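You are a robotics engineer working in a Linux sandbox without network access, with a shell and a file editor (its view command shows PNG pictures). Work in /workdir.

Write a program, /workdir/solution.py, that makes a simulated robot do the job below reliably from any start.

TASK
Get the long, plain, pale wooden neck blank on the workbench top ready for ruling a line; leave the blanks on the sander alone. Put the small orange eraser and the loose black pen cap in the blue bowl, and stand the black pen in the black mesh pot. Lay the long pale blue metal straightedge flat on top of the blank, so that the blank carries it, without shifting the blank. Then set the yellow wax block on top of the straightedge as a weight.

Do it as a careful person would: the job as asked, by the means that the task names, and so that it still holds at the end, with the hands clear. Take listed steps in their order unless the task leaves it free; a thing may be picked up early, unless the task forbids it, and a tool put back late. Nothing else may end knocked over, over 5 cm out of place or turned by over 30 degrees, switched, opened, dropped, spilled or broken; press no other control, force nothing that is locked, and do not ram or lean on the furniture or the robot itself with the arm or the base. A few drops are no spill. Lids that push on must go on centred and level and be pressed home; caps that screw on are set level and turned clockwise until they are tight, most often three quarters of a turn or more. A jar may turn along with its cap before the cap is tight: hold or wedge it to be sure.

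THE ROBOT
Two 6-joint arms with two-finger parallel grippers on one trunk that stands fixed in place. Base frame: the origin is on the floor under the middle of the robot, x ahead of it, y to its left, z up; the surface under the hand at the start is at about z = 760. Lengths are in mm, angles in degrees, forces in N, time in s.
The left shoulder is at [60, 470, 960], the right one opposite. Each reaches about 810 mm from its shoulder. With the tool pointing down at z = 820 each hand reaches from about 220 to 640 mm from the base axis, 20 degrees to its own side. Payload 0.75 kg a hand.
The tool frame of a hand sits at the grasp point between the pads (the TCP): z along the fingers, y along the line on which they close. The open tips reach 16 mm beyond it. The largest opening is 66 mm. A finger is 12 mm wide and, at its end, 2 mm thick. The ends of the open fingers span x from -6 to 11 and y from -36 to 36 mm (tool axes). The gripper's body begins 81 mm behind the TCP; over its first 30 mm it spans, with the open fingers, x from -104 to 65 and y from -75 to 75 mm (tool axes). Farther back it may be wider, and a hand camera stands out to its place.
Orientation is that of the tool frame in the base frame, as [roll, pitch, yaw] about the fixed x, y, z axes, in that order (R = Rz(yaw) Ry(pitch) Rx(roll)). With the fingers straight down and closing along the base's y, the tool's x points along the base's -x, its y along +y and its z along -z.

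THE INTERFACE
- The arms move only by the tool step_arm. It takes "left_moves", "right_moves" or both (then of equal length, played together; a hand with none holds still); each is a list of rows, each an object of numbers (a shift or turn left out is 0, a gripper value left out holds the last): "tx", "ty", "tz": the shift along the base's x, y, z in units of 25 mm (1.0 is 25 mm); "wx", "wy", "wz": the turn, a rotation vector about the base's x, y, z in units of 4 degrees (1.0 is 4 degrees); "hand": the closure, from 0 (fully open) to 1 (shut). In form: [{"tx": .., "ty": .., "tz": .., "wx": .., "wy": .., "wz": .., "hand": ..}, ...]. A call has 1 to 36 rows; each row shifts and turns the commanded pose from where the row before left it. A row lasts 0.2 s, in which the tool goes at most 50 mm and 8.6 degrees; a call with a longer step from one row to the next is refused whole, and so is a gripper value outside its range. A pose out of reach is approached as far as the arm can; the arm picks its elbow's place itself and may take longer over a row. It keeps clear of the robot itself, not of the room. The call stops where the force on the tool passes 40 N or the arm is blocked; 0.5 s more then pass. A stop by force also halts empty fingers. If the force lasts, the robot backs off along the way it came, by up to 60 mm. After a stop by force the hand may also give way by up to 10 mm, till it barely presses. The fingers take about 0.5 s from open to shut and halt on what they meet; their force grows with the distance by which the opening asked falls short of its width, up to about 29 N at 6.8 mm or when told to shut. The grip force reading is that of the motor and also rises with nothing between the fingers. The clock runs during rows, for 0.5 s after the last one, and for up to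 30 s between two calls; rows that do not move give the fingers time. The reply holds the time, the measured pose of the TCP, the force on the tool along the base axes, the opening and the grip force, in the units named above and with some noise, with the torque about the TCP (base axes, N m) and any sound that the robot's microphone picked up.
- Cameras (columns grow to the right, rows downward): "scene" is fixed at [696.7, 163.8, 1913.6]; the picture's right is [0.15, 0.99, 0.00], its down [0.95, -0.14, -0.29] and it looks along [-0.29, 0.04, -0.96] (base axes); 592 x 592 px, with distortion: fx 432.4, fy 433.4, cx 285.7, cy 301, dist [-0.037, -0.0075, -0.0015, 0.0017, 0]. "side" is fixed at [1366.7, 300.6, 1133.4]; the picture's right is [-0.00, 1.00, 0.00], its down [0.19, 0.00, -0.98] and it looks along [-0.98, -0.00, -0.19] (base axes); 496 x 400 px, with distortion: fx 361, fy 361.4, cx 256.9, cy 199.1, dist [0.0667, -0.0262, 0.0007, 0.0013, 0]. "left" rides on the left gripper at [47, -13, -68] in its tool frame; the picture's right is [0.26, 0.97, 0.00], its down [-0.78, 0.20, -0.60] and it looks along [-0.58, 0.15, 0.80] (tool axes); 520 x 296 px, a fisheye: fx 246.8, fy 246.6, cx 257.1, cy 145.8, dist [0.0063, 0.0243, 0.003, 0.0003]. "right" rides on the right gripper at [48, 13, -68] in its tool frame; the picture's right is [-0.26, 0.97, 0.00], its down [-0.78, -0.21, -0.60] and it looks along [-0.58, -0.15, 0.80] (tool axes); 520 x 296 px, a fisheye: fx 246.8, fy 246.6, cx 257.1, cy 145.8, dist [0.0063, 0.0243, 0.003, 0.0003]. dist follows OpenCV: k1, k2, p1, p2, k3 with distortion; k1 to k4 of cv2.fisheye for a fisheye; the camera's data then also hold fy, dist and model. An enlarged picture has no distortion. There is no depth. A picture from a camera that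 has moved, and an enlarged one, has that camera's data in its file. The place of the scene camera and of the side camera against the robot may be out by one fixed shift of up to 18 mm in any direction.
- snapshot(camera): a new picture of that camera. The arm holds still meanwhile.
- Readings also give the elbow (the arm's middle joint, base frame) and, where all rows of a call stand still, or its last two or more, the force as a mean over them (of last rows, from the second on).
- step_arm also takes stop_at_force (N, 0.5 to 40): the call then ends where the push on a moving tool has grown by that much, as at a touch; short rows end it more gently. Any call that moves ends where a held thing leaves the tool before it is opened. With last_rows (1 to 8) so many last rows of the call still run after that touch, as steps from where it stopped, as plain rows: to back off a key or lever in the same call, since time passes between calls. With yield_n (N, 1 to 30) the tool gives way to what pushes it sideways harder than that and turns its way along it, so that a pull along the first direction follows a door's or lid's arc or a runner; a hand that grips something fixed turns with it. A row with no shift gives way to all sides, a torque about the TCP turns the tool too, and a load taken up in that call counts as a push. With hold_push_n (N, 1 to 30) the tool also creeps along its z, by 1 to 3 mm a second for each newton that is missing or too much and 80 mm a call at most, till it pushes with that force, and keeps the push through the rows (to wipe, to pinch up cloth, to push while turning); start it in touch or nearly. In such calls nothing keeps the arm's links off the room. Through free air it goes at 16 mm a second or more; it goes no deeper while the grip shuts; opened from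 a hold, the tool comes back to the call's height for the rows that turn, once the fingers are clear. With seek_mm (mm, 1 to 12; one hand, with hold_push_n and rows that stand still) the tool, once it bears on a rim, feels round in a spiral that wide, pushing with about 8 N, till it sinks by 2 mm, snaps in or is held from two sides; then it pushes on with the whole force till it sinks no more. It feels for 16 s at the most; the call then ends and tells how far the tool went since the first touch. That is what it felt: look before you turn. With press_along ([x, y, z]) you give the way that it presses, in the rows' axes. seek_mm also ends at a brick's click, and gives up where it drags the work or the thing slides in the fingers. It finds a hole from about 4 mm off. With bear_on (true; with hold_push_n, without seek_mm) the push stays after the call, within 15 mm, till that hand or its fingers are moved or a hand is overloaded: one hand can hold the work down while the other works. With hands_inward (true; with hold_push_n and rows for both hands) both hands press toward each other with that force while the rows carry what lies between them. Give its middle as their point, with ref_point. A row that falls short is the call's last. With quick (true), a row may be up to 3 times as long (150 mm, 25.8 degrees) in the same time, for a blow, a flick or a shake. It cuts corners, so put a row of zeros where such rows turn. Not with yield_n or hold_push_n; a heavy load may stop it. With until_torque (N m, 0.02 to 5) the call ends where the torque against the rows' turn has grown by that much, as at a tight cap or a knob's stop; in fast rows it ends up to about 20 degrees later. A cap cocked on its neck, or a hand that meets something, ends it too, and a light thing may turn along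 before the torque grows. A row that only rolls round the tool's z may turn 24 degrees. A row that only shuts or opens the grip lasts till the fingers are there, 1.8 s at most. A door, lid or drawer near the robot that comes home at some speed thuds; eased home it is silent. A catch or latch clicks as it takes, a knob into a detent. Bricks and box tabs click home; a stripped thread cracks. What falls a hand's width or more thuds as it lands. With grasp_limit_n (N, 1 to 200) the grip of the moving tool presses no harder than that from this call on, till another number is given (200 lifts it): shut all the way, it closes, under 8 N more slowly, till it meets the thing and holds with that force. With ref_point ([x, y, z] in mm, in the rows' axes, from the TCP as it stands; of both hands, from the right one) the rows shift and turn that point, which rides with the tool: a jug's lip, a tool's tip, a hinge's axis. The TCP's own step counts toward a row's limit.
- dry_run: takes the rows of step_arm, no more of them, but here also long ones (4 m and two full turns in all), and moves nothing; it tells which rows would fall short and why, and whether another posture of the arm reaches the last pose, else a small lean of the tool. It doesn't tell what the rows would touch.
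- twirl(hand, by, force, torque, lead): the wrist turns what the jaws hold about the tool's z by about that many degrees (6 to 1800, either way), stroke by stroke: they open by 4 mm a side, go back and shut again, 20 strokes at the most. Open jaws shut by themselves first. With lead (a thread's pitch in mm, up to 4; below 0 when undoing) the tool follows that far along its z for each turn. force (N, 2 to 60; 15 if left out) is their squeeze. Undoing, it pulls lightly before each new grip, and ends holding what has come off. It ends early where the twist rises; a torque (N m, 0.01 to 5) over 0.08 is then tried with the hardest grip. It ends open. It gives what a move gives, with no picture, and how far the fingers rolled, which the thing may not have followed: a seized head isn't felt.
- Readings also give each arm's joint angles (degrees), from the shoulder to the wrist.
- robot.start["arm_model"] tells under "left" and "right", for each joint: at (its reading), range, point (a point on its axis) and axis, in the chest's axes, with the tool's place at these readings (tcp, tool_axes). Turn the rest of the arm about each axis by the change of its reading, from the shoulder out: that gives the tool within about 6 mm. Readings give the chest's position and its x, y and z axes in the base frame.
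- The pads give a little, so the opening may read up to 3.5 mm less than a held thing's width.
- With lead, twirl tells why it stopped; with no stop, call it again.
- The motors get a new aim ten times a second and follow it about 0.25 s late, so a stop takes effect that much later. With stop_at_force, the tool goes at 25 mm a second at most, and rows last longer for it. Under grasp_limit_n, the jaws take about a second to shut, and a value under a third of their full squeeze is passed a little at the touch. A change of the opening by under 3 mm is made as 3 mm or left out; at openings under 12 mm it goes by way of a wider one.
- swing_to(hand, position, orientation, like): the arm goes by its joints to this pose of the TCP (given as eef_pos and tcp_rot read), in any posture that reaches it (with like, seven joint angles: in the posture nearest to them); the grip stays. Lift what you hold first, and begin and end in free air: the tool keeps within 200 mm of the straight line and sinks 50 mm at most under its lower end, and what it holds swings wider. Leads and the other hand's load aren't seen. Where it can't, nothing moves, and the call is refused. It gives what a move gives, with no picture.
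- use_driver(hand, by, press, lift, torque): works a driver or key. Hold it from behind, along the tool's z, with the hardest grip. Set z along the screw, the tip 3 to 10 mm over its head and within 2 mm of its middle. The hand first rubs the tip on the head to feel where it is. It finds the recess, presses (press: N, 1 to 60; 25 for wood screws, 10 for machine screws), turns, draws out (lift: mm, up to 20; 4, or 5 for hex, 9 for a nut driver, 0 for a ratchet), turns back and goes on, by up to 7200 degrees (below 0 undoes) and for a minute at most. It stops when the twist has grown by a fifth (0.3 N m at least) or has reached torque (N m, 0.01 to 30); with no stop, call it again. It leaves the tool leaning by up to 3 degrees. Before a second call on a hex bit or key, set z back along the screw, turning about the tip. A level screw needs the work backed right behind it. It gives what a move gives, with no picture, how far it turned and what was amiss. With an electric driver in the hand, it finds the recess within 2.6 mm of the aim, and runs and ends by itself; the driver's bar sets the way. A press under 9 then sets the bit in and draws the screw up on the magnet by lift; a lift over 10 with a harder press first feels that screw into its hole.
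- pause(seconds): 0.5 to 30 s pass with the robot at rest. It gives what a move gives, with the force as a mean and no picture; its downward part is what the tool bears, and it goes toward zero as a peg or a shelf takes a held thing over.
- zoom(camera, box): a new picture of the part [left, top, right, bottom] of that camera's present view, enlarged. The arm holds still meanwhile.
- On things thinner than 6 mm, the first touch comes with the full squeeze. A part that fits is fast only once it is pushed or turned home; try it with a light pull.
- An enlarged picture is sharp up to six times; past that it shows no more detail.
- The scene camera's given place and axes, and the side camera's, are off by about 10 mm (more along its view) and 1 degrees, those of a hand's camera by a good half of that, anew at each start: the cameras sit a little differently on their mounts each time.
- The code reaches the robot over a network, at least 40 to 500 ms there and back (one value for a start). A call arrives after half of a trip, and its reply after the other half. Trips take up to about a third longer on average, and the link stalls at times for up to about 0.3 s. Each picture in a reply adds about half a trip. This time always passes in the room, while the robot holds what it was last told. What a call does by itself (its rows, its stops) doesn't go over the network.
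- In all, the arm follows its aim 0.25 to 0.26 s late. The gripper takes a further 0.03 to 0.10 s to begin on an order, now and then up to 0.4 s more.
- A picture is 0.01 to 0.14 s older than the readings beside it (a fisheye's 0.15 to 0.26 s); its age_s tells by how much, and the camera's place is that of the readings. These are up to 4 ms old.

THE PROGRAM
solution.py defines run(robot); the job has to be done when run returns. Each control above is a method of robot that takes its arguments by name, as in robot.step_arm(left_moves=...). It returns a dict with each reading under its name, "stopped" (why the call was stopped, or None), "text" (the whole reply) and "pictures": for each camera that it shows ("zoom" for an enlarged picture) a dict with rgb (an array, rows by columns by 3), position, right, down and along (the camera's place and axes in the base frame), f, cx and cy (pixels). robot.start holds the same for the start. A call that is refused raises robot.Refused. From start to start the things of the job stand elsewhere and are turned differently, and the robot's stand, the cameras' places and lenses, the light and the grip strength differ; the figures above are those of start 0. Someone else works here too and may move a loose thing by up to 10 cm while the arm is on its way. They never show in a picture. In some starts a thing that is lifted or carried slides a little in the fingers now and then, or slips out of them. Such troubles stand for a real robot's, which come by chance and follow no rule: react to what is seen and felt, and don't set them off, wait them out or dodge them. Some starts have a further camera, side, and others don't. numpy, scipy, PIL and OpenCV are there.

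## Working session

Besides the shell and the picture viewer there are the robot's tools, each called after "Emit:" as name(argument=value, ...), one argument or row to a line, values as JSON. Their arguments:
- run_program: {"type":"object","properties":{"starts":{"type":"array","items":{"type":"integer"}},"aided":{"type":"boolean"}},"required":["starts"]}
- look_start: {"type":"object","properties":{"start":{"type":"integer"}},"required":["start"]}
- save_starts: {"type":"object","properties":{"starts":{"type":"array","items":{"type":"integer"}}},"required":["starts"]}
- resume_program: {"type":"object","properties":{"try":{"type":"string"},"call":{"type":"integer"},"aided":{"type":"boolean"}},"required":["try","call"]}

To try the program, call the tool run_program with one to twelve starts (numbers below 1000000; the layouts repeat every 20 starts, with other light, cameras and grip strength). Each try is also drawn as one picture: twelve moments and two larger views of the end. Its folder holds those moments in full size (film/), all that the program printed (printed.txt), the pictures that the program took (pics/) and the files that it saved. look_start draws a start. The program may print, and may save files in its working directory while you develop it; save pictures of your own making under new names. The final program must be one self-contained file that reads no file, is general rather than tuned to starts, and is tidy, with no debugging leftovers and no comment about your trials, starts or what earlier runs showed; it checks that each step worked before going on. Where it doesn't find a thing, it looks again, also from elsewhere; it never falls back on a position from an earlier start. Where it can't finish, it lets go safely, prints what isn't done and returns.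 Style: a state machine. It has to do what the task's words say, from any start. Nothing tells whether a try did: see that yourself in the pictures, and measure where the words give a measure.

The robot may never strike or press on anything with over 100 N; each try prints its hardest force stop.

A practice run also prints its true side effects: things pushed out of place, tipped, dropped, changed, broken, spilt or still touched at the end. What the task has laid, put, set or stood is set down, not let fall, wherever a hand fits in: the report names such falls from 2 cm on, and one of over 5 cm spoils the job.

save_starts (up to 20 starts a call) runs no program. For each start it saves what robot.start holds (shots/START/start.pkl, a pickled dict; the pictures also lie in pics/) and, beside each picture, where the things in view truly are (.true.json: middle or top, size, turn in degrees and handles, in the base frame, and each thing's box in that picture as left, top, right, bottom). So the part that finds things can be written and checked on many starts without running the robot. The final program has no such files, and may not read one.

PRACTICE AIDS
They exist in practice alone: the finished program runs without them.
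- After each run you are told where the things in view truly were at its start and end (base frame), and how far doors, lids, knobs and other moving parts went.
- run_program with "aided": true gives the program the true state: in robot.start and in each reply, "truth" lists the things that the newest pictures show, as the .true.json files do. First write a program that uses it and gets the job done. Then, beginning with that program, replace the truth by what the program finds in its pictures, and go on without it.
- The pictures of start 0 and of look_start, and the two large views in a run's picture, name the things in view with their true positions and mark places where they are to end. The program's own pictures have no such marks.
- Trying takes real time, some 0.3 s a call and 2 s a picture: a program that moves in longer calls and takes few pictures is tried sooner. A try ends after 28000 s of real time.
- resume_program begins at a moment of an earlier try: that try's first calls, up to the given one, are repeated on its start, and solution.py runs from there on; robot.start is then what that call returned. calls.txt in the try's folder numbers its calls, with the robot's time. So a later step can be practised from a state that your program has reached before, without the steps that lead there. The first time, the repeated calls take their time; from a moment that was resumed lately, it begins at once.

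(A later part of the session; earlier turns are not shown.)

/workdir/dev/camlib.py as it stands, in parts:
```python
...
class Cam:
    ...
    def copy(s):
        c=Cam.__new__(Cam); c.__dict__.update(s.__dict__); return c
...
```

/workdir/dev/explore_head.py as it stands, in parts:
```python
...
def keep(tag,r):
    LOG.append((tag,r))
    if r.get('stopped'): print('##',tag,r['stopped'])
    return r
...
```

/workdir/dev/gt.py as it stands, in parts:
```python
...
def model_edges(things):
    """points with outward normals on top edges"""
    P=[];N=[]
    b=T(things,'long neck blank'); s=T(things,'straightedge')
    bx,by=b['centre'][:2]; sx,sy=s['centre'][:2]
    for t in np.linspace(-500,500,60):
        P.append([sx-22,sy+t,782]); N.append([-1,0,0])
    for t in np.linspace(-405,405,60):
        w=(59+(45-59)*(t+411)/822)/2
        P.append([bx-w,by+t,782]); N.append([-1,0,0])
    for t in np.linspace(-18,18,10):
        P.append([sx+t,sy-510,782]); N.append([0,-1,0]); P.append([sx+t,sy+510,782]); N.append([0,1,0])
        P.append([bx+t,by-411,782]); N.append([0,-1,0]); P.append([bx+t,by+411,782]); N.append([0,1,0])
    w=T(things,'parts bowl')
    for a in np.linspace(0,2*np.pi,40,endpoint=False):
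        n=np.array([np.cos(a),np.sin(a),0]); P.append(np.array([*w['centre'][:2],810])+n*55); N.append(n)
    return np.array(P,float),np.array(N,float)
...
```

```bash
mkdir -p /workdir/src; cd /workdir/src; cat > p1_base.py <<'E'
"""Get a neck blank ready for ruling a line.

The left arm puts the eraser and the pen cap in the bowl, stands the pen in the pot, lays the
straightedge on the blank and sets the wax block on the straightedge.

The scene camera finds the things and maps the texture of the bench. The hand camera is matched
against that map, which calibrates the cameras and the arm. A state machine (class Job) then
takes the steps in order, looks before each grasp and set-down, and checks each result.

Lengths are in mm, angles in degrees, forces in N. Poses are 4 x 4 matrices in the base frame.
"""
from dataclasses import dataclass
from itertools import product
from typing import Callable

import cv2
import numpy as np
from scipy.ndimage import distance_transform_edt, map_coordinates
from scipy.optimize import least_squares
from scipy.spatial.transform import Rotation

BENCH = 760.0                   # height of the bench top
BAR_HEIGHT = 22.0               # of the blank and of the straightedge
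BAR_TOP = BENCH + BAR_HEIGHT
OPEN = 66.0                     # widest opening of the gripper
X, Y, Z = np.eye(3)


class Setback(Exception):
    """A step did not go as planned; the message tells what was seen or felt."""


# ---------------------------------------------------------------------------------- geometry

def rotation(vector):
    return cv2.Rodrigues(np.radians(np.asarray(vector, float)))[0]


def frame(position, axes=np.eye(3)):
    pose = np.eye(4)
    pose[:3, :3], pose[:3, 3] = axes, position
    return pose


def carry(pose, points):
    """Points given in the frame `pose`, expressed in its parent frame."""
    return np.asarray(points, float) @ pose[:3, :3].T + pose[:3, 3]


def displaced(pose, change):
    """The pose shifted by change[:3] and turned on the spot by the rotation vector change[3:]."""
    return frame(pose[:3, 3] + change[:3], rotation(change[3:]) @ pose[:3, :3])


def raised(pose, height):
    return frame(pose[:3, 3] + height * Z, pose[:3, :3])


def difference(goal, pose):
    """The change that displaces `pose` to `goal`."""
    turn = Rotation.from_matrix(goal[:3, :3] @ pose[:3, :3].T).as_rotvec(degrees=True)
    return np.r_[goal[:3, 3] - pose[:3, 3], turn]


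def heading(vector):
    return np.degrees(np.arctan2(vector[1], vector[0]))


def wrapped(angle):
    return (angle + 180) % 360 - 180


def plane_grid(low, high, level, step):
    """Points of a level grid; rows run along x, columns along y."""
    xs, ys = np.meshgrid(*(np.arange(a, b, step) for a, b in zip(low, high)), indexing='ij')
    return np.stack([xs, ys, np.full_like(xs, level, dtype=float)], -1)


def climb(score, start, steps, halvings):
    """Pattern search for the highest score near `start`."""
    best, top = np.array(start, float), score(start)
    moves = np.diag(np.array(steps, float))
    moves = moves[moves.any(axis=1)]
    for _ in range(halvings):
        for _ in range(25):
            before = top
            for move in (*moves, *-moves):
                value = score(best + move)
                if value > top:
                    best, top = best + move, value
            if top == before:
                break
        moves = moves / 2
    return best, top


# ---------------------------------------------------------------------------------- the arm's shape

class Kinematics:
    """Waist, shoulder, elbow and a spherical wrist, with the sizes that the robot reports."""

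    USED = [0, 1, 3, 4, 5, 6]       # the third of the seven joint readings is a dummy

    def __init__(self, start):
        model = start['arm_model']['left']
        shoulder, elbow, wrist = np.array(model['point'], float)[[1, 3, 5]]
        waist, lift = model['at'][:2]
        self.shoulder = shoulder + start['chest position']
        self.upper = (elbow - shoulder) @ rotation(-waist * Z) @ rotation(lift * Y)
        self.forearm = np.linalg.norm(wrist - elbow)
        self.hand = np.linalg.norm(model['tcp'] - wrist)
        self.limits = np.array(model['range'], float)[self.USED]

    def links(self, joints):
        """Elbow, wrist and tool pose."""
        waist = rotation(-joints[0] * Z)
        elbow = self.shoulder + waist @ rotation(joints[1] * Y) @ self.upper
        axes = waist @ rotation((joints[1] + joints[2]) * Y)
        wrist = elbow + self.forearm * axes[:, 2]
        axes = axes @ rotation(-joints[3] * Z) @ rotation(joints[4] * Y) @ rotation(-joints[5] * Z)
        return elbow, wrist, frame(wrist + self.hand * axes[:, 2], axes)

    def forward(self, joints):
        return self.links(joints)[2]

    def to_wrist(self, pose):
        return pose[:3, 3] - self.hand * pose[:3, 2] - self.shoulder

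    def inverse(self, pose):
        """Joint angles with the elbow up and the wrist bent down."""
        arm = self.to_wrist(pose)
        upper = np.linalg.norm(self.upper)
        span = min(np.linalg.norm(arm), upper + self.forearm - 1)
        inner = np.degrees(np.arccos((upper**2 + span**2 - self.forearm**2) / (2 * upper * span)))
        outer = np.degrees(np.arccos((self.forearm**2 + span**2 - upper**2) / (2 * self.forearm * span)))
        pitch = heading([arm[2], np.hypot(*arm[:2])])
        waist, lift = -heading(arm), pitch - inner - heading(self.upper[[2, 0]])
        axes = (rotation(-waist * Z) @ rotation((pitch + outer) * Y)).T @ pose[:3, :3]
        return np.array([waist, lift, pitch + outer - lift, -heading(axes[:, 2]),
                         np.degrees(np.arccos(np.clip(axes[2, 2], -1, 1))),
                         -heading([-axes[2, 0], axes[2, 1]])])


TIP = np.array([2.0, 0.0, 16.0])    # middle of the fingertips in the tool frame
TIP_WIDTH = 10.0


def finger_points(gap, side):
    """Points on the skin of one finger, in the tool frame."""
    sections = [(0, -5, 5, 1.5), (11, -8.5, 7.5, 6), (22, -12, 10, 10.5), (33, -16, 12, 15),
                (45, -20, 17, 21), (58, -25, 23, 26), (72, -27, 24, 28)]
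    return np.array([TIP + [x, side * (gap / 2 + y), -back] for back, low, high, thick in sections
                     for x, y in product((low, (low + high) / 2, high), (0, thick))])


def finger_outline(gap):
    """Points on the edges by which the hand camera sees the fingers against the bench."""
    points = []
    for side in (-1, 1):
        inner, half = side * gap / 2, TIP_WIDTH / 2
        points += [[x, inner, 0] for x in (-half / 2, 0, half / 2)] + [[half, inner + 0.75 * side, 0]]
        for back in np.linspace(2, 32, 9):
            points.append([half + 0.21 * back, inner + side * (1.5 + 0.42 * back), -back])
            points.append([-half - 0.33 * back, inner + side * 0.09 * back, -back])
    return TIP + np.array(points)


HAND_BODY = np.array([*product(np.linspace(-104, 65, 8), np.linspace(-75, 75, 7), [-81]),
                      *product((-113, 65), (-40, 0, 40), (-110, -150)),
                      *product((32, 62), (-28, 2), (-53, -68))], float)


def hand_points(gap):
    return np.vstack([finger_points(gap, -1), finger_points(gap, 1), HAND_BODY])


# ---------------------------------------------------------------------------------- pictures

class Camera:
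    """One picture with its lens and pose; `hidden` marks the pixels that the robot covers."""

    def __init__(self, picture):
        self.rgb = picture['rgb']
        axes = np.array([picture['right'], picture['down'], picture['along']], float).T
        self.given = frame(picture['position'], Rotation.from_matrix(axes).as_matrix())
        self.pose = self.given
        self.focal = np.array([picture['f'], picture.get('fy', picture['f'])])
        self.centre = np.array([picture['cx'], picture['cy']])
        self.distortion = np.array(picture.get('dist', np.zeros(5)), float)
        self.fisheye = picture.get('model') == 'fisheye'
        self.hidden = np.zeros(self.rgb.shape[:2], np.uint8)

    def project(self, points, pose=None):
        pose = self.pose if pose is None else pose
        x, y, z = np.moveaxis((points - pose[:3, 3]) @ pose[:3, :3], -1, 0)
        k = self.distortion
        if self.fisheye:
            radius = np.maximum(np.hypot(x, y), 1e-9)
            angle = np.minimum(np.arctan2(radius, z), 1.5)
            scale = angle * np.polyval([*k[3::-1], 1], angle**2) / radius
            u, v = x * scale, y * scale
        else:
            x, y = x / z, y / z
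            square = np.minimum(x * x + y * y, 1.5)
            scale = np.polyval([k[4], k[1], k[0], 1], square)
            u = x * scale + 2 * k[2] * x * y + k[3] * (square + 2 * x * x)
            v = y * scale + 2 * k[3] * x * y + k[2] * (square + 2 * y * y)
        return np.stack([u, v], -1) * self.focal + self.centre

    def hide(self, points, margin):
        """Mark the convex outline of these points, widened by `margin` pixels, as covered."""
        outline = cv2.convexHull(np.round(self.project(points)).astype(np.int32))
        cv2.fillConvexPoly(self.hidden, outline, 1)
        cv2.polylines(self.hidden, [outline], True, 1, 2 * margin)

    def sample(self, grid):
        """The colours at a grid of points, and which of them are in sight."""
        pixels = self.project(grid).astype(np.float32)
        covered = cv2.remap(self.hidden, pixels, None, cv2.INTER_NEAREST, borderValue=1)
        colours = cv2.remap(self.rgb, pixels, None, cv2.INTER_CUBIC, borderMode=cv2.BORDER_REPLICATE)
        return colours.astype(np.float32), covered == 0


class View:
    """Pictures taken from one place; the later ones are enlarged parts of the first."""

    def __init__(self, cameras):
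        self.cameras = cameras
        self.white = np.full(3, 128.0)

    @property
    def eye(self):
        return self.cameras[0].pose[:3, 3]

    def sample(self, grid):
        """Colours relative to the bench's own, and which points are in sight."""
        colours, seen = self.cameras[0].sample(grid)
        for camera in self.cameras[1:]:
            detail, shown = camera.sample(grid)
            colours[shown], seen = detail[shown], seen | shown
        return ((colours + 6) / (self.white + 6)).astype(np.float32), seen

    def balance(self, bench_points):
        """Take the colour of the bare bench as white."""
        colours, seen = self.cameras[0].sample(bench_points)
        colours = colours[seen]
        if len(colours) < 20:
            colours = self.cameras[0].rgb.reshape(-1, 3)
        lightness = colours.mean(axis=1)
        self.white = np.median(colours[lightness >= 0.6 * np.percentile(lightness, 85)], axis=0)
        return self


def disc(diameter):
    return cv2.getStructuringElement(cv2.MORPH_ELLIPSE, (int(diameter) | 1,) * 2)


def ramp(value, zero, one):
    return np.clip((value - zero) / (one - zero), 0, 1).astype(np.float32)


E
cat > p2_bars.py <<'E'
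# ---------------------------------------------------------------------------------- the two long bars

@dataclass
class Bar:
    """The top face of the blank or of the straightedge."""
    name: str
    length: float
    widths: tuple               # at its two ends
    blueness: float             # how much blue counts, besides lightness, in telling it from the rest
    pose: np.ndarray = None     # middle of the top face, x along the bar

    def outline(self, widths):
        """Points round the top face in the bar's frame, with their outward normals."""
        points, normals = [], []
        for side, width in zip((-1, 1), widths):
            for along in np.linspace(-0.49, 0.49, 70):
                points.append([along * self.length, side * np.interp(along, (-0.5, 0.5), widths) / 2, 0])
                normals.append(side * Y)
            for across in np.linspace(-0.4, 0.4, 8):
                points.append([side * self.length / 2, across * width, 0])
                normals.append(side * X)
        return np.array(points), np.array(normals)

    def local(self, points):
        return (points - self.pose[:3, 3]) @ self.pose[:3, :3]

    def inset(self, points):
        """How far inside the outline the points lie, seen from above."""
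        local = self.local(points)
        half = np.interp(local[..., 0] / self.length, (-0.5, 0.5), self.widths) / 2
        return np.minimum(half - np.abs(local[..., 1]), self.length / 2 - np.abs(local[..., 0]))

    def shade(self, view, grid):
        colours, seen = view.sample(grid)
        logs = np.log(colours)
        return logs[..., 1] + self.blueness * (logs[..., 2] - logs[..., 0]), seen

    def contrast(self, view, points, normals, depth):
        """The mean step in shade across the outline, from -1 to 1."""
        depths = depth * np.array([-1, -0.5, 0.5, 1])[:, None, None]
        shade, seen = self.shade(view, points + depths * normals)
        step = (shade[:2].mean(axis=0) - shade[2:].mean(axis=0)) / 0.25
        return (np.tanh(step) * seen.all(axis=0)).mean()

    def search(self, view, level):
        """A rough (x, y, yaw) anywhere in front of the arm, with the bar lying across."""
        step = 4.0
        grid = plane_grid((100, -400), (800, 1200), level, step)
        shade, seen = self.shade(view, grid)
        seen = cv2.erode(seen.astype(np.uint8), disc(5))
        slopes = [np.tanh(slope / 0.06) * seen for slope in np.gradient(cv2.GaussianBlur(shade, (0, 0), 1))]
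        points, normals = self.outline([np.mean(self.widths)] * 2)
        half = np.array([0.25, 0.52]) * self.length // step
        best = (-np.inf,)
        for yaw in np.arange(70, 110.1, 0.7):
            turn = rotation(yaw * Z)[:2]
            cells = tuple(np.round(points @ turn.T / step + half).astype(int).T)
            score = 0
            for slope, weights in zip(slopes, turn @ normals.T):
                kernel = np.zeros((2 * half + 1).astype(int), np.float32)
                np.add.at(kernel, cells, -weights)
                score = score + cv2.filter2D(slope, -1, kernel, borderType=cv2.BORDER_CONSTANT)
            if score.max() > best[0]:
                best = (score.max(), *grid[np.unravel_index(score.argmax(), score.shape)][:2], yaw)
        return best[1:]

    def fit(self, view, guess, level, stretch):
        """Refine (x, y, yaw); `stretch` leaves the picture's scale free."""
        fits = []
        for widths in {self.widths, self.widths[::-1]}:
            points, normals = self.outline(widths)

            def score(values, depth):
                pose = frame([*values[:2], level], rotation(values[2] * Z))
                return self.contrast(view, carry(pose, points * values[3]), normals @ pose[:3, :3].T, depth)

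            values = [*guess, 1.0]
            for depth in (10, 5, 2.5):
                steps = np.array([0.4, 0.8, 0.06, 0.002 * stretch]) * depth
                values, top = climb(lambda values: score(values, depth), values, steps, 3)
            fits.append((score(values, 5) + top, values, widths))
        quality, values, widths = max(fits, key=lambda fit: fit[0])
        return quality / 2, frame([*values[:2], level], rotation(values[2] * Z)), widths

    def locate(self, view, level=BAR_TOP, stretch=False):
        """Find the bar with its top at this level, and tell whether that succeeded."""
        quality, pose, widths = self.fit(view, self.search(view, level), level, stretch)
        self.quality = quality
        if quality > 0.4:
            self.pose, self.widths = pose, widths
        return quality > 0.4


E
cat > ../dev/build.sh <<'E'
#!/bin/bash
cd /workdir/src; cat p[0-9]*.py > main.py
E
chmod +x ../dev/build.sh; ../dev/build.sh
cd ../dev; cat > tb.py <<'E'
import sys,os,pickle,json,time; sys.path.insert(0,'../src')
from main import *
np.set_printoptions(precision=2,suppress=True,linewidth=200)
def truth(s): return {t['name']:t for t in json.load(open(f'../shots/{s}/pics/000_scene.true.json'))['things']}
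if __name__=='__main__':
  d=pickle.load(open('../shots/0/start.pkl','rb')); K=Kinematics(d); print(K.upper,K.forearm,K.hand)
  L=pickle.load(open('../runs/003_start0/log.pkl','rb')); E=[]
  for t,r in L:
    if t=='move':
        q=np.array(r['left_joint angles'])[K.USED]; T=frame(r['left_eef_pos'],Rotation.from_euler('xyz',r['left_tcp_rot'],degrees=True).as_matrix())
        E.append(np.r_[difference(K.forward(q),T),K.inverse(T)-q])
  print(np.abs(E).max(0))
  for d in ['003_start0','003_start1','003_start3','004_start2','004_start5','004_start6','004_start13']:
    L=pickle.load(open(f'../runs/{d}/log.pkl','rb')); G=pickle.load(open(f'gt_{d}.pkl','rb')); T=truth(d.split('start')[1])
    cams=[Camera(next(r for t,r in L if t=='scene')['pictures']['scene'])]+[Camera(r['pictures']['zoom']) for t,r in L if t=='zoomscene'][:3]
    for c in cams: c.pose=displaced(c.given,G['scene'])
    for cs in (cams[:1],cams):
      v=View(cs).balance(plane_grid((450,0),(700,700),BENCH,10)); o=[]
      t0=time.time()
      for b in (Bar('long neck blank',822,(59,45),-0.5),Bar('straightedge',1020,(44,44),1)):
        b.locate(v); o+=[b.pose[:2,3]-T[b.name]['centre'][:2],round(heading(b.pose[:,0])-90,2),b.widths[0],round(b.quality,2)]
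      print(d,*o,round(time.time()-t0,1))
E
python3 tb.py
```

```text
[ 59.55   0.04 299.95] 300.00556661502134 199.70703542940092
[0.49 0.51 0.46 0.11 0.14 0.13 0.08 0.13 0.16 0.13 0.11 0.12]
003_start0 [-1.  -0.5] 0.01 59 0.89 [-1. -1.] 0.04 44 0.8 0.9
003_start0 [0.25 0.  ] 0.09 59 0.92 [-0.5 -0.5] 0.0 44 0.78 1.0
003_start1 [-0.25 -1.  ] 0.01 59 0.91 [-0.75 -1.5 ] 0.04 44 0.83 0.8
003_start1 [ 0.25 -0.5 ] 0.09 59 0.92 [-0.75 -0.5 ] 0.04 44 0.77 0.9
003_start3 [-70. 168.] 0.64 59 0.72 [-0.25 -0.5 ] -0.02 44 0.98 0.8
003_start3 [0. 0.] 0.13 59 0.94 [ 0.75 -0.5 ] 0.04 44 0.99 0.9
004_start2 [-0.5 -1. ] 0.04 59 0.91 [ 0. -1.] 0.09 44 0.85 0.8
004_start2 [-68.25 -29.  ] 0.64 59 0.68 [0.25 0.  ] 0.04 44 0.81 0.9
004_start5 [-1.  0.] 0.05 59 0.91 [-1.  -0.5] 0.04 44 0.81 0.8
004_start5 [0.25 0.5 ] 0.05 59 0.92 [-0.5  0. ] 0.0 44 0.73 0.9
004_start6 [-71.25 167.  ] 0.26 59 0.7 [-1. -2.] 0.04 44 0.79 0.7
004_start6 [0.  0.5] 0.01 59 0.93 [0. 0.] 0.04 44 0.74 0.8
004_start13 [-0.5  0.5] 0.09 59 0.93 [ 0.5 -1. ] 0.0 44 0.91 0.8
004_start13 [0.5 0.5] 0.09 59 0.95 [1.75 0.  ] 0.0 44 0.95 0.9
```

```bash
cd /workdir/src; python3 - <<'E'
s=open('p2_bars.py').read()
s=s.replace('''    def search(self, view, level):
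        """A rough (x, y, yaw) anywhere in front of the arm, with the bar lying across."""''','''    def search(self, view, level, beside):
        """A rough (x, y, yaw) anywhere in front of the arm, but not on the bar `beside`."""''')
s=s.replace('''        best = (-np.inf,)
''','''        taken = 0 if beside is None else 1e3 * (beside.inset(grid) > -10)
        best = (-np.inf,)
''').replace("            score = 0\n","            score = -taken\n")
s=s.replace("def locate(self, view, level=BAR_TOP, stretch=False):","def locate(self, view, level=BAR_TOP, beside=None, stretch=False):").replace("self.search(view, level)","self.search(view, level, beside)")
open('p2_bars.py','w').write(s)
E
cat > p3_things.py <<'E'
# ---------------------------------------------------------------------------------- the loose things

def tinted(hue, spread, weak, strong):
    """Evidence from hue and saturation, both taken in the plane of log(r/g) and log(g/b)."""
    def evidence(colours, step):
        logs = np.log(cv2.GaussianBlur(colours, (0, 0), 0.8))
        chroma = [logs[..., 0] - logs[..., 1], logs[..., 1] - logs[..., 2]]
        off_hue = np.abs(wrapped(heading(chroma) - hue))
        return (ramp(np.hypot(*chroma), weak, strong) * ramp(off_hue, spread + 8, spread)
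                * ramp(colours.max(axis=-1), 0.2, 0.3))
    return evidence


def thin_and_black(colours, step):
    value = colours.max(axis=-1)
    surround = cv2.morphologyEx(value, cv2.MORPH_CLOSE, disc(20 / step))
    return ramp(value / surround, 0.7, 0.45) * ramp(value, 0.6, 0.4)


def black_mesh(colours, step):
    solid = cv2.morphologyEx(colours.max(axis=-1), cv2.MORPH_OPEN, disc(7 / step))
    logs = np.log(cv2.GaussianBlur(colours, (0, 0), 3 / step))
    return ramp(solid, 0.85, 0.65) * ramp(np.ptp(logs, axis=-1), 0.55, 0.35)


def block(length, width, height):
    return np.array([*product((-length / 2, length / 2), (-width / 2, width / 2), (0, height))])


def circle(radius, count=24):
    angles = np.linspace(0, 2 * np.pi, count, endpoint=False)
    return radius * np.c_[np.cos(angles), np.sin(angles)]


def rod(*sections):
    """A lying round body from (place along it, radius) pairs."""
    thickest = max(radius for _, radius in sections)
    return np.array([[x, y, z + thickest] for x, radius in sections for y, z in circle(radius, 8)])


def vessel(*sections):
    """A standing round body from (height, radius) pairs."""
    return np.array([[x, y, z] for z, radius in sections for x, y in circle(radius)])


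@dataclass
class Thing:
    """A loose thing: the convex part by which it is recognised, and where it was last seen."""
    name: str
    hull: np.ndarray            # x along the thing, z up from what it rests on
    evidence: Callable          # of colours and grid step: from 0 to 1, how like the thing each looks
    period: float               # the turn after which it looks the same; 0 if it is round
    pose: np.ndarray = None

    MARGIN = 16                 # width of the band round the outline that must look unlike it

    @property
    def size(self):
        return np.ptp(self.hull, axis=0)

    @property
    def position(self):
        return self.pose[:3, 3]

    def outside(self, pose, eye, grid):
        """How far the grid's points lie outside the outline that the thing shows to the eye."""
        points = carry(pose, self.hull) - eye
        flat = eye[:2] + points[:, :2] * (grid[0, 0, 2] - eye[2]) / points[:, 2:]
        corners = cv2.convexHull(flat.astype(np.float32))[:, 0]
        edges = np.roll(corners, -1, axis=0) - corners
        normals = edges[:, ::-1] * [1, -1] / np.linalg.norm(edges, axis=1, keepdims=True)
        return (grid[..., :2] @ normals.T - (corners * normals).sum(axis=1)).max(axis=-1)

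    def look(self, view, low, high, level, step):
        """A grid at half the thing's height, the evidence on it and what of it is in sight."""
        grid = plane_grid(low, high, level + self.size[2] / 2, step)
        colours, seen = view.sample(grid)
        colours[~seen] = 1
        return grid, self.evidence(colours, step) * seen, seen

    def candidates(self, view, centre, radius, level, allowed):
        """The most likely (x, y, yaw) within `radius` of `centre`."""
        step = np.clip(self.size.min() / 6, 1.5, 3)
        reach = np.linalg.norm(self.size) / 2 + self.MARGIN
        grid, evidence, seen = self.look(view, centre - radius - reach, centre + radius + reach, level, step)
        patch = plane_grid(centre - reach, centre + reach, grid[0, 0, 2], step)
        yaws = np.arange(0, max(self.period, 1), min(15, 700 / self.size[0]))
        scores = []
        for yaw in yaws:
            outside = self.outside(frame([*centre, level], rotation(yaw * Z)), view.eye, patch)
            inner, whole = (outside < 0).astype(np.float32), (outside < self.MARGIN).astype(np.float32)
            hit, stray, shown = (cv2.filter2D(image, -1, kernel, borderType=cv2.BORDER_CONSTANT)
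                                 for image, kernel in ((evidence, inner), (evidence, whole - inner),
                                                       (seen.astype(np.float32), inner)))
            scores.append(hit / (np.maximum(shown, 0.5 * inner.sum()) + stray))
        scores = np.array(scores)
        best = scores.max(axis=0) * allowed(grid) * (np.abs(grid[..., :2] - centre).max(axis=-1) < radius)
        for _ in range(3):
            cell = np.unravel_index(best.argmax(), best.shape)
            if best[cell] < 0.25:
                return
            yield [*grid[cell][:2], yaws[scores[:, cell[0], cell[1]].argmax()]]
            best[np.linalg.norm(grid - grid[cell], axis=-1) < self.size[0] / 2] = 0

    def fit(self, view, guess, level):
        """Refine (x, y, yaw). Gives the overlap of outline and evidence, and the pose."""
        step = np.clip(self.size.min() / 12, 1, 2.5)
        start = frame([*guess[:2], level], rotation(guess[2] * Z))
        reach = np.linalg.norm(self.size) / 2 + 40
        grid, evidence, seen = self.look(view, start[:2, 3] - reach, start[:2, 3] + reach, level, step)
        near = self.outside(start, view.eye, grid) < self.MARGIN + 20
        grid, evidence, seen = grid[near][None], evidence[near], seen[near]

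        def placed(values):
            return start @ frame([*values[:2], 0], rotation(values[2] * Z))

        def overlap(values, margin):
            outside = self.outside(placed(values), view.eye, grid)[0]
            inner = ramp(outside, step, -step)
            stray = evidence @ (ramp(outside, margin + step, margin) - inner)
            return evidence @ inner / (max(seen @ inner, 0.35 * inner.sum()) + stray)

        steps = [4 * step, 2 * step, 250 / self.size[0] * bool(self.period)]
        values, _ = climb(lambda values: overlap(values, 6), np.zeros(3), steps, 4)
        return overlap(values, self.MARGIN), placed(values)


E
cat > p4_calib.py <<'E'
# ---------------------------------------------------------------------------------- calibration

def texture(colours, seen):
    """Band-passed lightness, zero where nothing is seen."""
    weight = seen.astype(np.float32)
    lightness = np.log(colours.mean(axis=-1) + 0.1) * weight
    fine, broad = (cv2.GaussianBlur(lightness, (0, 0), sigma)
                   / np.maximum(cv2.GaussianBlur(weight, (0, 0), sigma), 1e-3) for sigma in (1, 5))
    return (fine - broad) * weight


class BenchMap:
    """The texture of the bench and of the bars' tops at 1 mm a cell, from the scene camera."""

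    HALF = 16                   # half the side of a patch that is matched

    def __init__(self, view, blank, straightedge):
        self.eye = view.eye
        self.layers = {}
        low, high = blank.pose[:2, 3] - [180, 540], blank.pose[:2, 3] + [420, 540]
        for level in (BENCH, BAR_TOP):
            grid = plane_grid(low, high, level, 1.0)
            colours, seen = view.sample(grid)
            if level == BENCH:
                bare = np.abs(np.log(cv2.GaussianBlur(colours, (0, 0), 3))).max(axis=-1) < 0.33
                seen &= cv2.erode(bare.astype(np.uint8), disc(15)) > 0
                seen &= blank.local(grid)[..., 1] < -45
            else:
                seen &= np.maximum(blank.inset(grid), straightedge.inset(grid)) > 2
            self.layers[level] = (grid, texture(colours, seen), seen)

    def forget_bars(self):
        self.layers.pop(BAR_TOP, None)

    def match(self, camera, to_world, radius):
        """Map points and the pixels at which the camera shows them, sought within `radius` mm."""
        points, pixels = [], []
        half, wide = self.HALF, self.HALF + radius
        for grid, mapped, usable in self.layers.values():
            world = to_world(grid)
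            colours, seen = camera.sample(world)
            offset = world - camera.pose[:3, 3]
            seen &= (offset**2).sum(axis=-1) < -3.0 * camera.focal[0] * offset[..., 2]
            if radius < 8:
                seen &= usable
            found = np.pad(texture(colours / 128, seen), radius)
            cover = cv2.blur((seen & usable).astype(np.float32), (2 * half + 1,) * 2,
                             borderType=cv2.BORDER_CONSTANT)
            cells = np.argwhere(cover[half:-half:11, half:-half:half] > 0.85) * [11, half] + half
            for i, j in cells[::len(cells) // 110 + 1]:
                scores = cv2.matchTemplate(found[i - half:i + wide + radius + 1, j - half:j + wide + radius + 1],
                                           mapped[i - half:i + half + 1, j - half:j + half + 1],
                                           cv2.TM_CCOEFF_NORMED)
                a, b = np.unravel_index(scores.argmax(), scores.shape)
                if scores[a, b] < 0.5 or min(a, b) == 0 or max(a, b) == 2 * radius:
                    continue
                shift = [peak - radius + (low - high) / (2 * (low + high - 2 * top) - 1e-9)
                         for peak, (low, top, high) in ((a, scores[a - 1:a + 2, b]), (b, scores[a, b - 1:b + 2]))]
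                points.append(grid[i, j])
                pixels.append(camera.project(to_world(grid[i, j] + [*shift, 0])))
        return np.reshape(points, (-1, 3)), np.reshape(pixels, (-1, 2))


@dataclass
class Sight:
    """A hand picture that was matched against the map."""
    camera: Camera
    reading: np.ndarray         # the tool pose as the motors read it
    joints: np.ndarray
    points: np.ndarray
    pixels: np.ndarray


class Calibration:
    """What the robot's readings get wrong, estimated from the hand camera's pictures.

    The unknowns are the scene camera's pose, the hand camera's mount, an offset for each joint,
    the height of the robot's stand and, for each picture, a small pose error of its own.
    """

    SCENE, MOUNT, OFFSETS, STAND = slice(0, 6), slice(6, 12), slice(12, 18), 18
    SPREAD = np.array([12, 12, 20, 1, 1, 1] + [6, 6, 6, 0.5, 0.5, 0.5] + [2] * 6 + [2])
    SIGHT_SPREAD = np.array([0.8, 0.8, 0.8, 0.1, 0.1, 0.1])

    def __init__(self, kinematics, mount):
        self.kinematics = kinematics
        self.nominal_mount = mount
        self.values = np.zeros(len(self.SPREAD))
        self.local = np.eye(4)      # what the newest picture adds to the model
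        self.sights = []
        self.map = None
        self.finger_misfit = lambda change: np.zeros(1)

    def scene_pose(self, camera):
        return displaced(camera.given, self.values[self.SCENE])

    def mount(self, values):
        return displaced(self.nominal_mount, values[self.MOUNT])

    def modelled_tool(self, reading, joints, values):
        forward = self.kinematics.forward
        error = forward(joints + values[self.OFFSETS]) @ np.linalg.inv(forward(joints))
        return raised(error @ reading, values[self.STAND])

    def true_tool(self, reading, joints):
        return self.local @ self.modelled_tool(reading, joints, self.values)

    def joints_for(self, tool):
        """The joint readings at which the tool truly has this pose."""
        modelled = raised(np.linalg.inv(self.local) @ tool, -self.values[self.STAND])
        return self.kinematics.inverse(modelled) - self.values[self.OFFSETS]

    def to_world(self, points, values=None):
        """Where map points truly lie."""
        change = (self.values if values is None else values)[self.SCENE]
        rays = (points - self.map.eye) @ rotation(change[3:]).T
        eye = self.map.eye + change[:3]
        return eye + rays * (points[..., 2:] - eye[2]) / rays[..., 2:]

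    def fit_fingers(self, cameras, gap):
        """Find the camera's mount from the outline of the open fingers, dark in every picture."""
        greys = [camera.rgb.mean(axis=-1) for camera in cameras]
        lightest = np.max([grey / np.percentile(grey, 75) for grey in greys], axis=0)
        dark = cv2.resize(lightest, None, fx=3, fy=3, interpolation=cv2.INTER_CUBIC) < 0.55
        distance = np.where(dark, 0.5 - distance_transform_edt(dark), distance_transform_edt(~dark) - 0.5) / 3
        distance, outline = cv2.GaussianBlur(distance, (0, 0), 1.5), finger_outline(gap)

        def misfit(change):
            pixels = cameras[0].project(outline, displaced(self.nominal_mount, change))
            return map_coordinates(distance, 3 * pixels.T[::-1] + 1, order=1, mode='nearest') / 0.6

        spread = self.SPREAD[self.MOUNT]
        fit = min((least_squares(lambda change: np.r_[misfit(change), change / spread], [x, y, 0, 0, 0, 0],
                                 loss='soft_l1', x_scale=spread) for x, y in product((-10, 0, 10), repeat=2)),
                  key=lambda fit: fit.cost)
        good = np.mean(np.abs(misfit(fit.x)) < 1.5) > 0.85
        if good:
            self.values[self.MOUNT], self.finger_misfit = fit.x, misfit
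        return good

    def resect(self, camera, points, pixels, spread):
        """Move the camera to the pose that most matches agree on; tell which ones do."""
        world, start = self.to_world(points), camera.pose

        def misfit(change):
            return camera.project(world, displaced(start, change)) - pixels

        error = misfit(np.zeros(6))
        slopes = np.stack([misfit(change) - error for change in np.diag(spread) / 100], -1) * 100
        triples = np.random.default_rng(0).integers(len(points), size=(3000, 3))
        rows, wanted = slopes[triples].reshape(-1, 6, 6), -error[triples].reshape(-1, 6, 1)
        trials = np.linalg.solve(rows.swapaxes(1, 2) @ rows + np.eye(6), rows.swapaxes(1, 2) @ wanted)[..., 0]
        agreed = np.linalg.norm(error + np.einsum('pij,tj->tpi', slopes, trials), axis=-1) < 3
        best = agreed.sum(axis=1).argmax()
        change = least_squares(lambda change: np.r_[misfit(change)[agreed[best]].ravel(), change / spread],
                               trials[best] * spread, loss='cauchy', f_scale=0.7, x_scale=spread).x
        camera.pose = displaced(start, change)
        return np.linalg.norm(misfit(change), axis=1) < 1.5

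    def place(self, camera, joints):
        """Give a hand picture its true pose, by the map if it matches, else by the model."""
        reading = camera.given @ np.linalg.inv(self.nominal_mount)
        expected = self.true_tool(reading, joints) @ self.mount(self.values)
        camera.pose = expected
        for radius in (10, 4) if len(self.sights) >= 3 else (75, 20, 8, 4):
            points, pixels = self.map.match(camera, self.to_world, radius)
            spread = np.repeat([0.5, 0.08], 3) * radius
            agreed = self.resect(camera, points, pixels, spread) if len(points) >= 8 else []
            if sum(agreed) < 6:
                break
        self.dbg = (sum(agreed), len(agreed))
        if sum(agreed) < max(15, 0.5 * len(agreed)):
            camera.pose = expected
            return False
        self.sights.append(Sight(camera, reading, joints, points[agreed], pixels[agreed]))
        del self.sights[5:-4]
        self.adjust()
        return True

    def adjust(self):
        """Fit all unknowns to the matched pictures and the fingers' outline."""
        count = len(self.SPREAD)
        spread = np.r_[self.SPREAD, np.tile(self.SIGHT_SPREAD, len(self.sights))]

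        def modelled(sight, values):
            return self.modelled_tool(sight.reading, sight.joints, values) @ self.mount(values)

        def misfit(values):
            parts = [values / spread, self.finger_misfit(values[self.MOUNT])]
            for sight, own in zip(self.sights, values[count:].reshape(-1, 6)):
                pixels = sight.camera.project(self.to_world(sight.points, values),
                                              displaced(modelled(sight, values), own))
                parts.append((pixels - sight.pixels).ravel() / (0.07 * np.sqrt(len(pixels) + 20)))
            return np.concatenate(parts)

        start = np.r_[self.values, np.zeros(len(spread) - count)]
        values = least_squares(misfit, start, x_scale=spread, ftol=1e-4, max_nfev=15).x
        newest = self.sights[-1]
        newest.camera.pose = displaced(modelled(newest, values), values[-6:])
        self.values = values[:count]
        self.local = newest.camera.pose @ np.linalg.inv(modelled(newest, values))
        self.dbg2 = values[count:].reshape(-1, 6)


E
../dev/build.sh; cd ../dev; cat > tc.py <<'E'
from tb import *
def reading(r): return frame(r['left_eef_pos'],Rotation.from_euler('xyz',r['left_tcp_rot'],degrees=True).as_matrix())
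def setup(d):
    L=pickle.load(open(f'../runs/{d}/log.pkl','rb')); s=L[0][1]; K=Kinematics(s)
    cams=[Camera(next(r for t,r in L if t=='scene')['pictures']['scene'])]+[Camera(r['pictures']['zoom']) for t,r in L if t=='zoomscene'][:3]
    v=View(cams).balance(plane_grid((450,0),(700,700),BENCH,10))
    se=Bar('straightedge',1020,(44,44),1); bl=Bar('long neck blank',822,(59,45),-0.5)
    se.locate(v,stretch=True); bl.locate(v,beside=se,stretch=True)
    C=Calibration(K,np.linalg.inv(reading(s))@Camera(s['pictures']['left']).given); C.map=BenchMap(v,bl,se)
    H=[]
    for t,r in L:
        if t=='move': mv=r
        if t=='left': H.append((Camera(r['pictures']['left']),np.array(mv['left_joint angles'])[K.USED],mv['left_finger_gap'],mv))
    return L,v,C,H,bl,se
def hide(C,c,gap):
    c.pose=C.mount(C.values)
    for side in(-1,1): c.hide(finger_points(gap,side),4)
if __name__=='__main__':
  for d in sys.argv[1:]:
    L,v,C,H,bl,se=setup(d); G=pickle.load(open(f'gt_{d}.pkl','rb'))
    sel=[0,1,2,3] if len(H)<10 else [0,5,9,16]
    t0=time.time(); print(d,C.fit_fingers([H[i][0] for i in sel],H[0][2]),C.values[6:12],round(time.time()-t0,1))
    for i in sel:
        c,q,gap,mv=H[i]; hide(C,c,gap); t0=time.time(); print('  ',C.place(c,q),C.dbg,round(time.time()-t0,1),end='')
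    print('\n   scene',C.values[:6],'gt',G['scene'],'\n   mount',C.values[6:12],'offs',C.values[12:],'lat',np.abs(C.dbg2).max(0))
    E=[]; keep=(C.values.copy(),list(C.sights)); C.local=np.eye(4); C.adjust=lambda:None
    for i,(c,q,gap,mv) in enumerate(H):
        if i in sel: continue
        hide(C,c,gap); T=C.true_tool(c.given@np.linalg.inv(C.nominal_mount),q)
        if C.place(c,q): E.append(difference(c.pose@np.linalg.inv(C.mount(C.values)),T))
        else: print('   fail',i,C.dbg)
        C.sights=list(keep[1])
    E=np.array(E); print('   pred err mean',E.mean(0),'max',np.abs(E).max(0))
E
python3 tc.py 003_start0 003_start1 003_start3 004_start2 004_start5 004_start6 004_start13
```

```text
003_start0 True [ 1.49 -1.92  0.18 -0.41 -0.05  0.43] 0.2
   True (np.int64(172), 174) 0.9   True (np.int64(131), 132) 1.0   True (np.int64(106), 106) 0.9   True (np.int64(97), 106) 0.6
   scene [10.47 -0.33 -9.55 -0.11  0.11 -0.5 ] gt [  6.03   1.05 -11.63  -0.1    0.26  -0.55] 
   mount [ 1.37 -1.86 -0.03 -0.4   0.11  0.46] offs [-0.53  0.5  -1.06  1.53 -0.32 -0.88 -1.  ] lat [1.24 2.63 0.32 0.12 0.09 0.08]
   pred err mean [-0.06  0.83  0.27 -0.05 -0.08  0.08] max [2.86 3.18 1.82 0.76 0.76 0.29]
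003_start1 True [ 3.26  6.73 -4.57 -0.    0.22 -0.22] 0.2
   True (np.int64(161), 162) 1.0   True (np.int64(122), 124) 1.0   True (np.int64(106), 106) 0.9   True (np.int64(54), 57) 0.6
   scene [ 6.23 -7.11 -9.11 -0.48  0.9   0.57] gt [  9.36 -13.53 -10.21  -0.42   1.25  -0.04] 
   mount [ 3.1   6.66 -4.66 -0.04  0.34 -0.23] offs [ 0.14 -0.5   0.23 -0.66 -1.14 -2.87 -0.77] lat [0.18 0.66 0.53 0.06 0.07 0.04]
   pred err mean [-0.12  0.54 -0.96 -0.07 -0.05 -0.02] max [2.75 2.51 3.74 0.55 0.78 0.52]
003_start3 True [ 0.63  2.65  0.43 -0.41 -0.63  0.07] 0.2
   True (np.int64(144), 144) 0.9   True (np.int64(156), 158) 1.0   True (np.int64(59), 59) 0.9   True (np.int64(100), 101) 0.6
   scene [-8.25  3.97  1.3  -0.21 -0.24  0.25] gt [-6.78 -1.66  1.44 -0.06 -0.16  0.1 ] 
   mount [ 0.62  2.34  0.48 -0.57 -0.65 -0.02] offs [ 0.36 -0.04 -0.31 -1.29  0.91  0.88 -1.16] lat [0.26 0.87 0.23 0.04 0.03 0.02]
   pred err mean [ 0.    0.82 -0.32 -0.11 -0.03 -0.01] max [1.1  1.57 2.57 0.7  0.42 0.23]
004_start2 True [ 4.58  1.42 -5.66 -0.07 -0.47  0.26] 0.2
   True (np.int64(166), 167) 1.0   True (np.int64(117), 117) 0.9   True (np.int64(127), 127) 0.9   True (np.int64(68), 68) 0.5
   scene [  2.06  -6.24 -17.85   0.42  -0.4   -0.07] gt [  4.19   0.77 -24.42   0.43  -0.19   0.4 ] 
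   mount [ 4.61  1.65 -5.67  0.03 -0.48  0.33] offs [-1.91 -0.03 -0.54  6.21  1.11 -0.24 -1.08] lat [0.53 0.73 0.53 0.08 0.06 0.08]
   pred err mean [ 1.07 -0.78 -1.64 -0.29  0.2  -0.08] max [1.13 0.81 1.69 0.29 0.23 0.12]
004_start5 True [-5.87  0.29  4.77  0.05 -0.36  0.18] 0.2
   True (np.int64(154), 158) 0.9   True (np.int64(116), 118) 0.9   True (np.int64(129), 134) 1.0   True (np.int64(58), 58) 0.6
   scene [-16.16   7.49  -4.31   0.2   -0.28  -0.2 ] gt [ -1.32  11.31 -10.84   0.35  -0.02   0.11] 
   mount [-5.97  0.18  4.66 -0.02 -0.24  0.15] offs [-0.33 -0.25  0.06  2.81  2.47  1.01 -0.28] lat [1.86 2.29 0.62 0.08 0.06 0.06]
   pred err mean [-1.31  0.74 -1.02 -0.17  0.25 -0.03] max [1.42 0.84 1.06 0.2  0.3  0.05]
004_start6 True [-10.74   1.95   4.46   0.34  -0.29   0.36] 0.2
   True (np.int64(135), 138) 0.9   True (np.int64(114), 116) 0.9   True (np.int64(127), 128) 1.0   True (np.int64(80), 80) 0.6
   scene [-5.01  3.76  0.56  0.3   0.02  0.06] gt [4.36 6.19 2.7  0.34 0.06 0.22] 
   mount [-11.07   2.09   4.17   0.42   0.07   0.4 ] offs [ 0.68 -0.14  0.29 -0.52  1.57 -1.2   0.07] lat [0.59 1.18 0.4  0.09 0.06 0.02]
   pred err mean [-2.15  0.69  0.05  0.01  0.13 -0.05] max [2.37 0.89 0.26 0.04 0.25 0.08]
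004_start13 True [ 8.54 -3.38 -7.57  0.09  0.02 -0.33] 0.2
   True (np.int64(124), 126) 0.9   True (np.int64(140), 140) 0.9   True (np.int64(109), 110) 0.9   True (np.int64(70), 73) 0.6
   scene [-3.08  8.34 -2.54  0.27 -0.48 -0.66] gt [-1.42  7.27 -8.66  0.26 -0.3  -1.13] 
   mount [ 8.59 -3.37 -7.76  0.05  0.06 -0.29] offs [-1.45 -0.29  0.15  2.33  1.06 -4.03 -0.25] lat [2.58 2.18 1.59 0.16 0.07 0.08]
   pred err mean [ 0.02  0.28 -0.71 -0.5  -0.09  0.02] max [0.06 0.36 0.76 0.53 0.13 0.02]
```

```bash
cd /workdir/src; python3 - <<'E'
s=open('p3_things.py').read()
a=s.index("    def candidates("); b=s.index("        scores = []\n")
s=s[:a]+'''    def candidates(self, view, low, high, level, allowed):
        """The most likely (x, y, yaw) between the corners `low` and `high`."""
        step = np.clip(self.size.min() / 6, 1.5, 3)
        reach = np.linalg.norm(self.size) / 2 + self.MARGIN
        centre = (low + high) / 2
        grid, evidence, seen = self.look(view, low - reach, high + reach, level, step)
        patch = plane_grid(centre - reach, centre + reach, grid[0, 0, 2], step)
        yaws = np.arange(0, np.clip(self.period, 1, 180), min(15, 700 / self.size[0]))
'''+s[b:]
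s=s.replace("best = scores.max(axis=0) * allowed(grid) * (np.abs(grid[..., :2] - centre).max(axis=-1) < radius)","best = scores.max(axis=0) * allowed(grid) * ((low <= grid[..., :2]) & (grid[..., :2] <= high)).all(axis=-1)")
s=s.replace('''            yield [*grid[cell][:2], yaws[scores[:, cell[0], cell[1]].argmax()]]
''','''            for flip in range(0, max(self.period, 1), 180):
                yield [*grid[cell][:2], yaws[scores[:, cell[0], cell[1]].argmax()] + flip]
''').replace("    period: float   ","    period: int     ")
open('p3_things.py','w').write(s)
E
cat > p5_world.py <<'E'
# ---------------------------------------------------------------------------------- the workplace

BOWL_FLOOR, BOWL_RIM = BENCH + 3, BENCH + 50
POT_FLOOR, POT_RIM, POT_RADIUS = BENCH + 4, BENCH + 98, 40.0


def box_distance(local, low, high):
    return np.linalg.norm(np.maximum(np.maximum(low - local, local - high), 0), axis=-1) \
        + np.minimum(np.maximum(low - local, local - high).max(axis=-1), 0)


class Workplace:
    """The things of the job and where they were last seen."""

    def __init__(self):
        self.blank = Bar('neck blank', 822, (59, 45), -0.5)
        self.straightedge = Bar('straightedge', 1020, (44, 44), 1.0)
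        self.eraser = Thing('eraser', block(38, 22.5, 12.5), tinted(59, 14, 0.6, 0.85), 180)
        self.cap = Thing('pen cap', rod((-22, 4), (-10, 6), (22, 6)), thin_and_black, 180)
        self.pen = Thing('pen', rod((-70, 4.5), (48, 4.5), (68, 1)), thin_and_black, 360)
        self.wax = Thing('wax block', block(70, 45, 22), tinted(90, 14, 0.35, 0.6), 180)
        self.bowl = Thing('bowl', vessel((0, 47), (50, 55)), tinted(-135, 28, 0.3, 0.5), 0)
        self.pot = Thing('pot', vessel((0, POT_RADIUS), (98, POT_RADIUS)), black_mesh, 0)
        self.things = [self.bowl, self.pot, self.wax, self.eraser, self.pen, self.cap]

    def area(self):
        """The corners of the part of the bench that the job takes place on."""
        middle = self.blank.pose[:2, 3]
        return middle - [95, 490], middle + [330, 400]

    def bare_bench(self):
        """Points that mostly show the bare bench."""
        if self.blank.pose is None:
            return plane_grid((450, 0), (700, 700), BENCH, 8)
        return plane_grid(self.blank.pose[:2, 3] + [50, -450], self.area()[1], BENCH, 8)

    @staticmethod
    def apart(points, thing):
        """The level distance of points from a thing's middle."""
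        if thing.pose is None:
            return np.full(points.shape[:-1], np.inf)
        return np.linalg.norm(points[..., :2] - thing.position[:2], axis=-1)

    def support(self, thing, point):
        """The height of what a thing at this point rests on."""
        if thing.period == 0:
            return BENCH
        if self.apart(point, self.bowl) < 50:
            return BOWL_FLOOR
        return max([bar.pose[2, 3] for bar in (self.blank, self.straightedge) if bar.inset(point) > -2],
                   default=BENCH)

    def find(self, thing, view, radius=None):
        """Look for a thing within `radius` of its last place, or else on the whole bench."""
        low, high = self.area()
        level = BENCH + 10 * bool(thing.period)
        if radius is not None:
            low, high = (np.clip(thing.position[:2] + shift, low, high) for shift in (-radius, radius))
            level = thing.position[2]

        def allowed(grid):
            return self.apart(grid, self.pot) > (POT_RADIUS + 8 if thing.evidence is thin_and_black else -1)

        fits = []
        for guess in thing.candidates(view, low, high, level, allowed):
            rest, point = level, np.array([*guess[:2], level])
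            for _ in range(2):
                below = self.support(thing, point)
                point = view.eye + (point - view.eye) * (below - view.eye[2]) / (rest - view.eye[2])
                rest = below
            fits.append(thing.fit(view, [*point[:2], guess[2]], rest))
        quality, pose = max(fits, key=lambda fit: fit[0], default=(0, None))
        self.dbg = fits
        if quality > 0.55:
            thing.pose = pose
        return quality > 0.55


E
../dev/build.sh; cd ../dev; cat > tt.py <<'E'
from tc import *
N={'eraser':'eraser','pen cap':'pen cap','pen':'ballpoint pen','wax block':'wax block','bowl':'parts bowl','pot':'pen pot'}
def rep(W,th,ok,T):
    f=sorted(W.dbg,key=lambda f:-f[0]); c=np.array(T[N[th.name]]['centre'][:2])
    if not f: return f'{th.name[:6]} --'
    other=[q for q,p in f if np.linalg.norm(p[:2,3]-f[0][1][:2,3])>15]
    e=f[0][1][:2,3]-c
    return f"{th.name[:6]} {f[0][0]:.2f}/{max(other,default=0):.2f} ({e[0]:.1f},{e[1]:.1f})"+(f" {heading(f[0][1][:,0]):.0f}" if th.period else '')
if __name__=='__main__':
  for d in sys.argv[1:]:
    L,v,C,H,bl,se=setup(d); G=pickle.load(open(f'gt_{d}.pkl','rb')); T=truth(d.split('start')[1])
    for c in v.cameras: c.pose=displaced(c.given,G['scene'])
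    W=Workplace(); W.straightedge.locate(v); W.blank.locate(v,beside=W.straightedge); v.balance(W.bare_bench())
    t0=time.time(); print(d,' | '.join(rep(W,th,W.find(th,v),T) for th in W.things),round(time.time()-t0,1))
    C.fit_fingers([h[0] for h in H[:4]],H[0][2]); P=[th.pose for th in W.things]
    for g in G['views'][:(4 if len(H)<10 else 30)]:
        c=next(h[0] for h in H if np.allclose(h[0].given[:3,3],g['cam'].pos)); hide(C,c,g['mv']['left_finger_gap']); c.pose=displaced(c.given,g['x'])
        hv=View([c]).balance(W.bare_bench()); o=[]
        for th,p in zip(W.things,P):
            th.pose=p; pts=carry(p,th.hull)[None]; vis=c.sample(pts)[1].mean()
            if vis>0.5 and np.linalg.norm(p[:2,3]-hv.eye[:2])<1.3*(hv.eye[2]-780):
                o.append(rep(W,th,W.find(th,hv,110),T)+f' v{vis:.1f}'); th.pose=p
        if o: print('    ',' | '.join(o))
E
python3 tt.py 003_start0 003_start3 004_start2 004_start5 004_start6 004_start13
```

```text
003_start0 bowl 0.88/0.00 (-1.0,-0.5) | pot 0.86/0.78 (0.2,0.3) | wax bl 0.89/0.00 (-0.8,-1.7) 75 | eraser -- | pen 0.66/0.59 (-0.4,0.1) 91 | pen ca 0.57/0.50 (-11.9,-0.1) 1 2.7Traceback (most recent call last):
  File "/workdir/dev/tt.py", line 20, in <module>
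    th.pose=p; pts=carry(p,th.hull)[None]; vis=c.sample(pts)[1].mean()
                   ~~~~~^^^^^^^^^^^
  File "/workdir/dev/../src/main.py", line 47, in carry
    return np.asarray(points, float) @ pose[:3, :3].T + pose[:3, 3]
                                       ~~~~^^^^^^^^
TypeError: 'NoneType' object is not subscriptable
```

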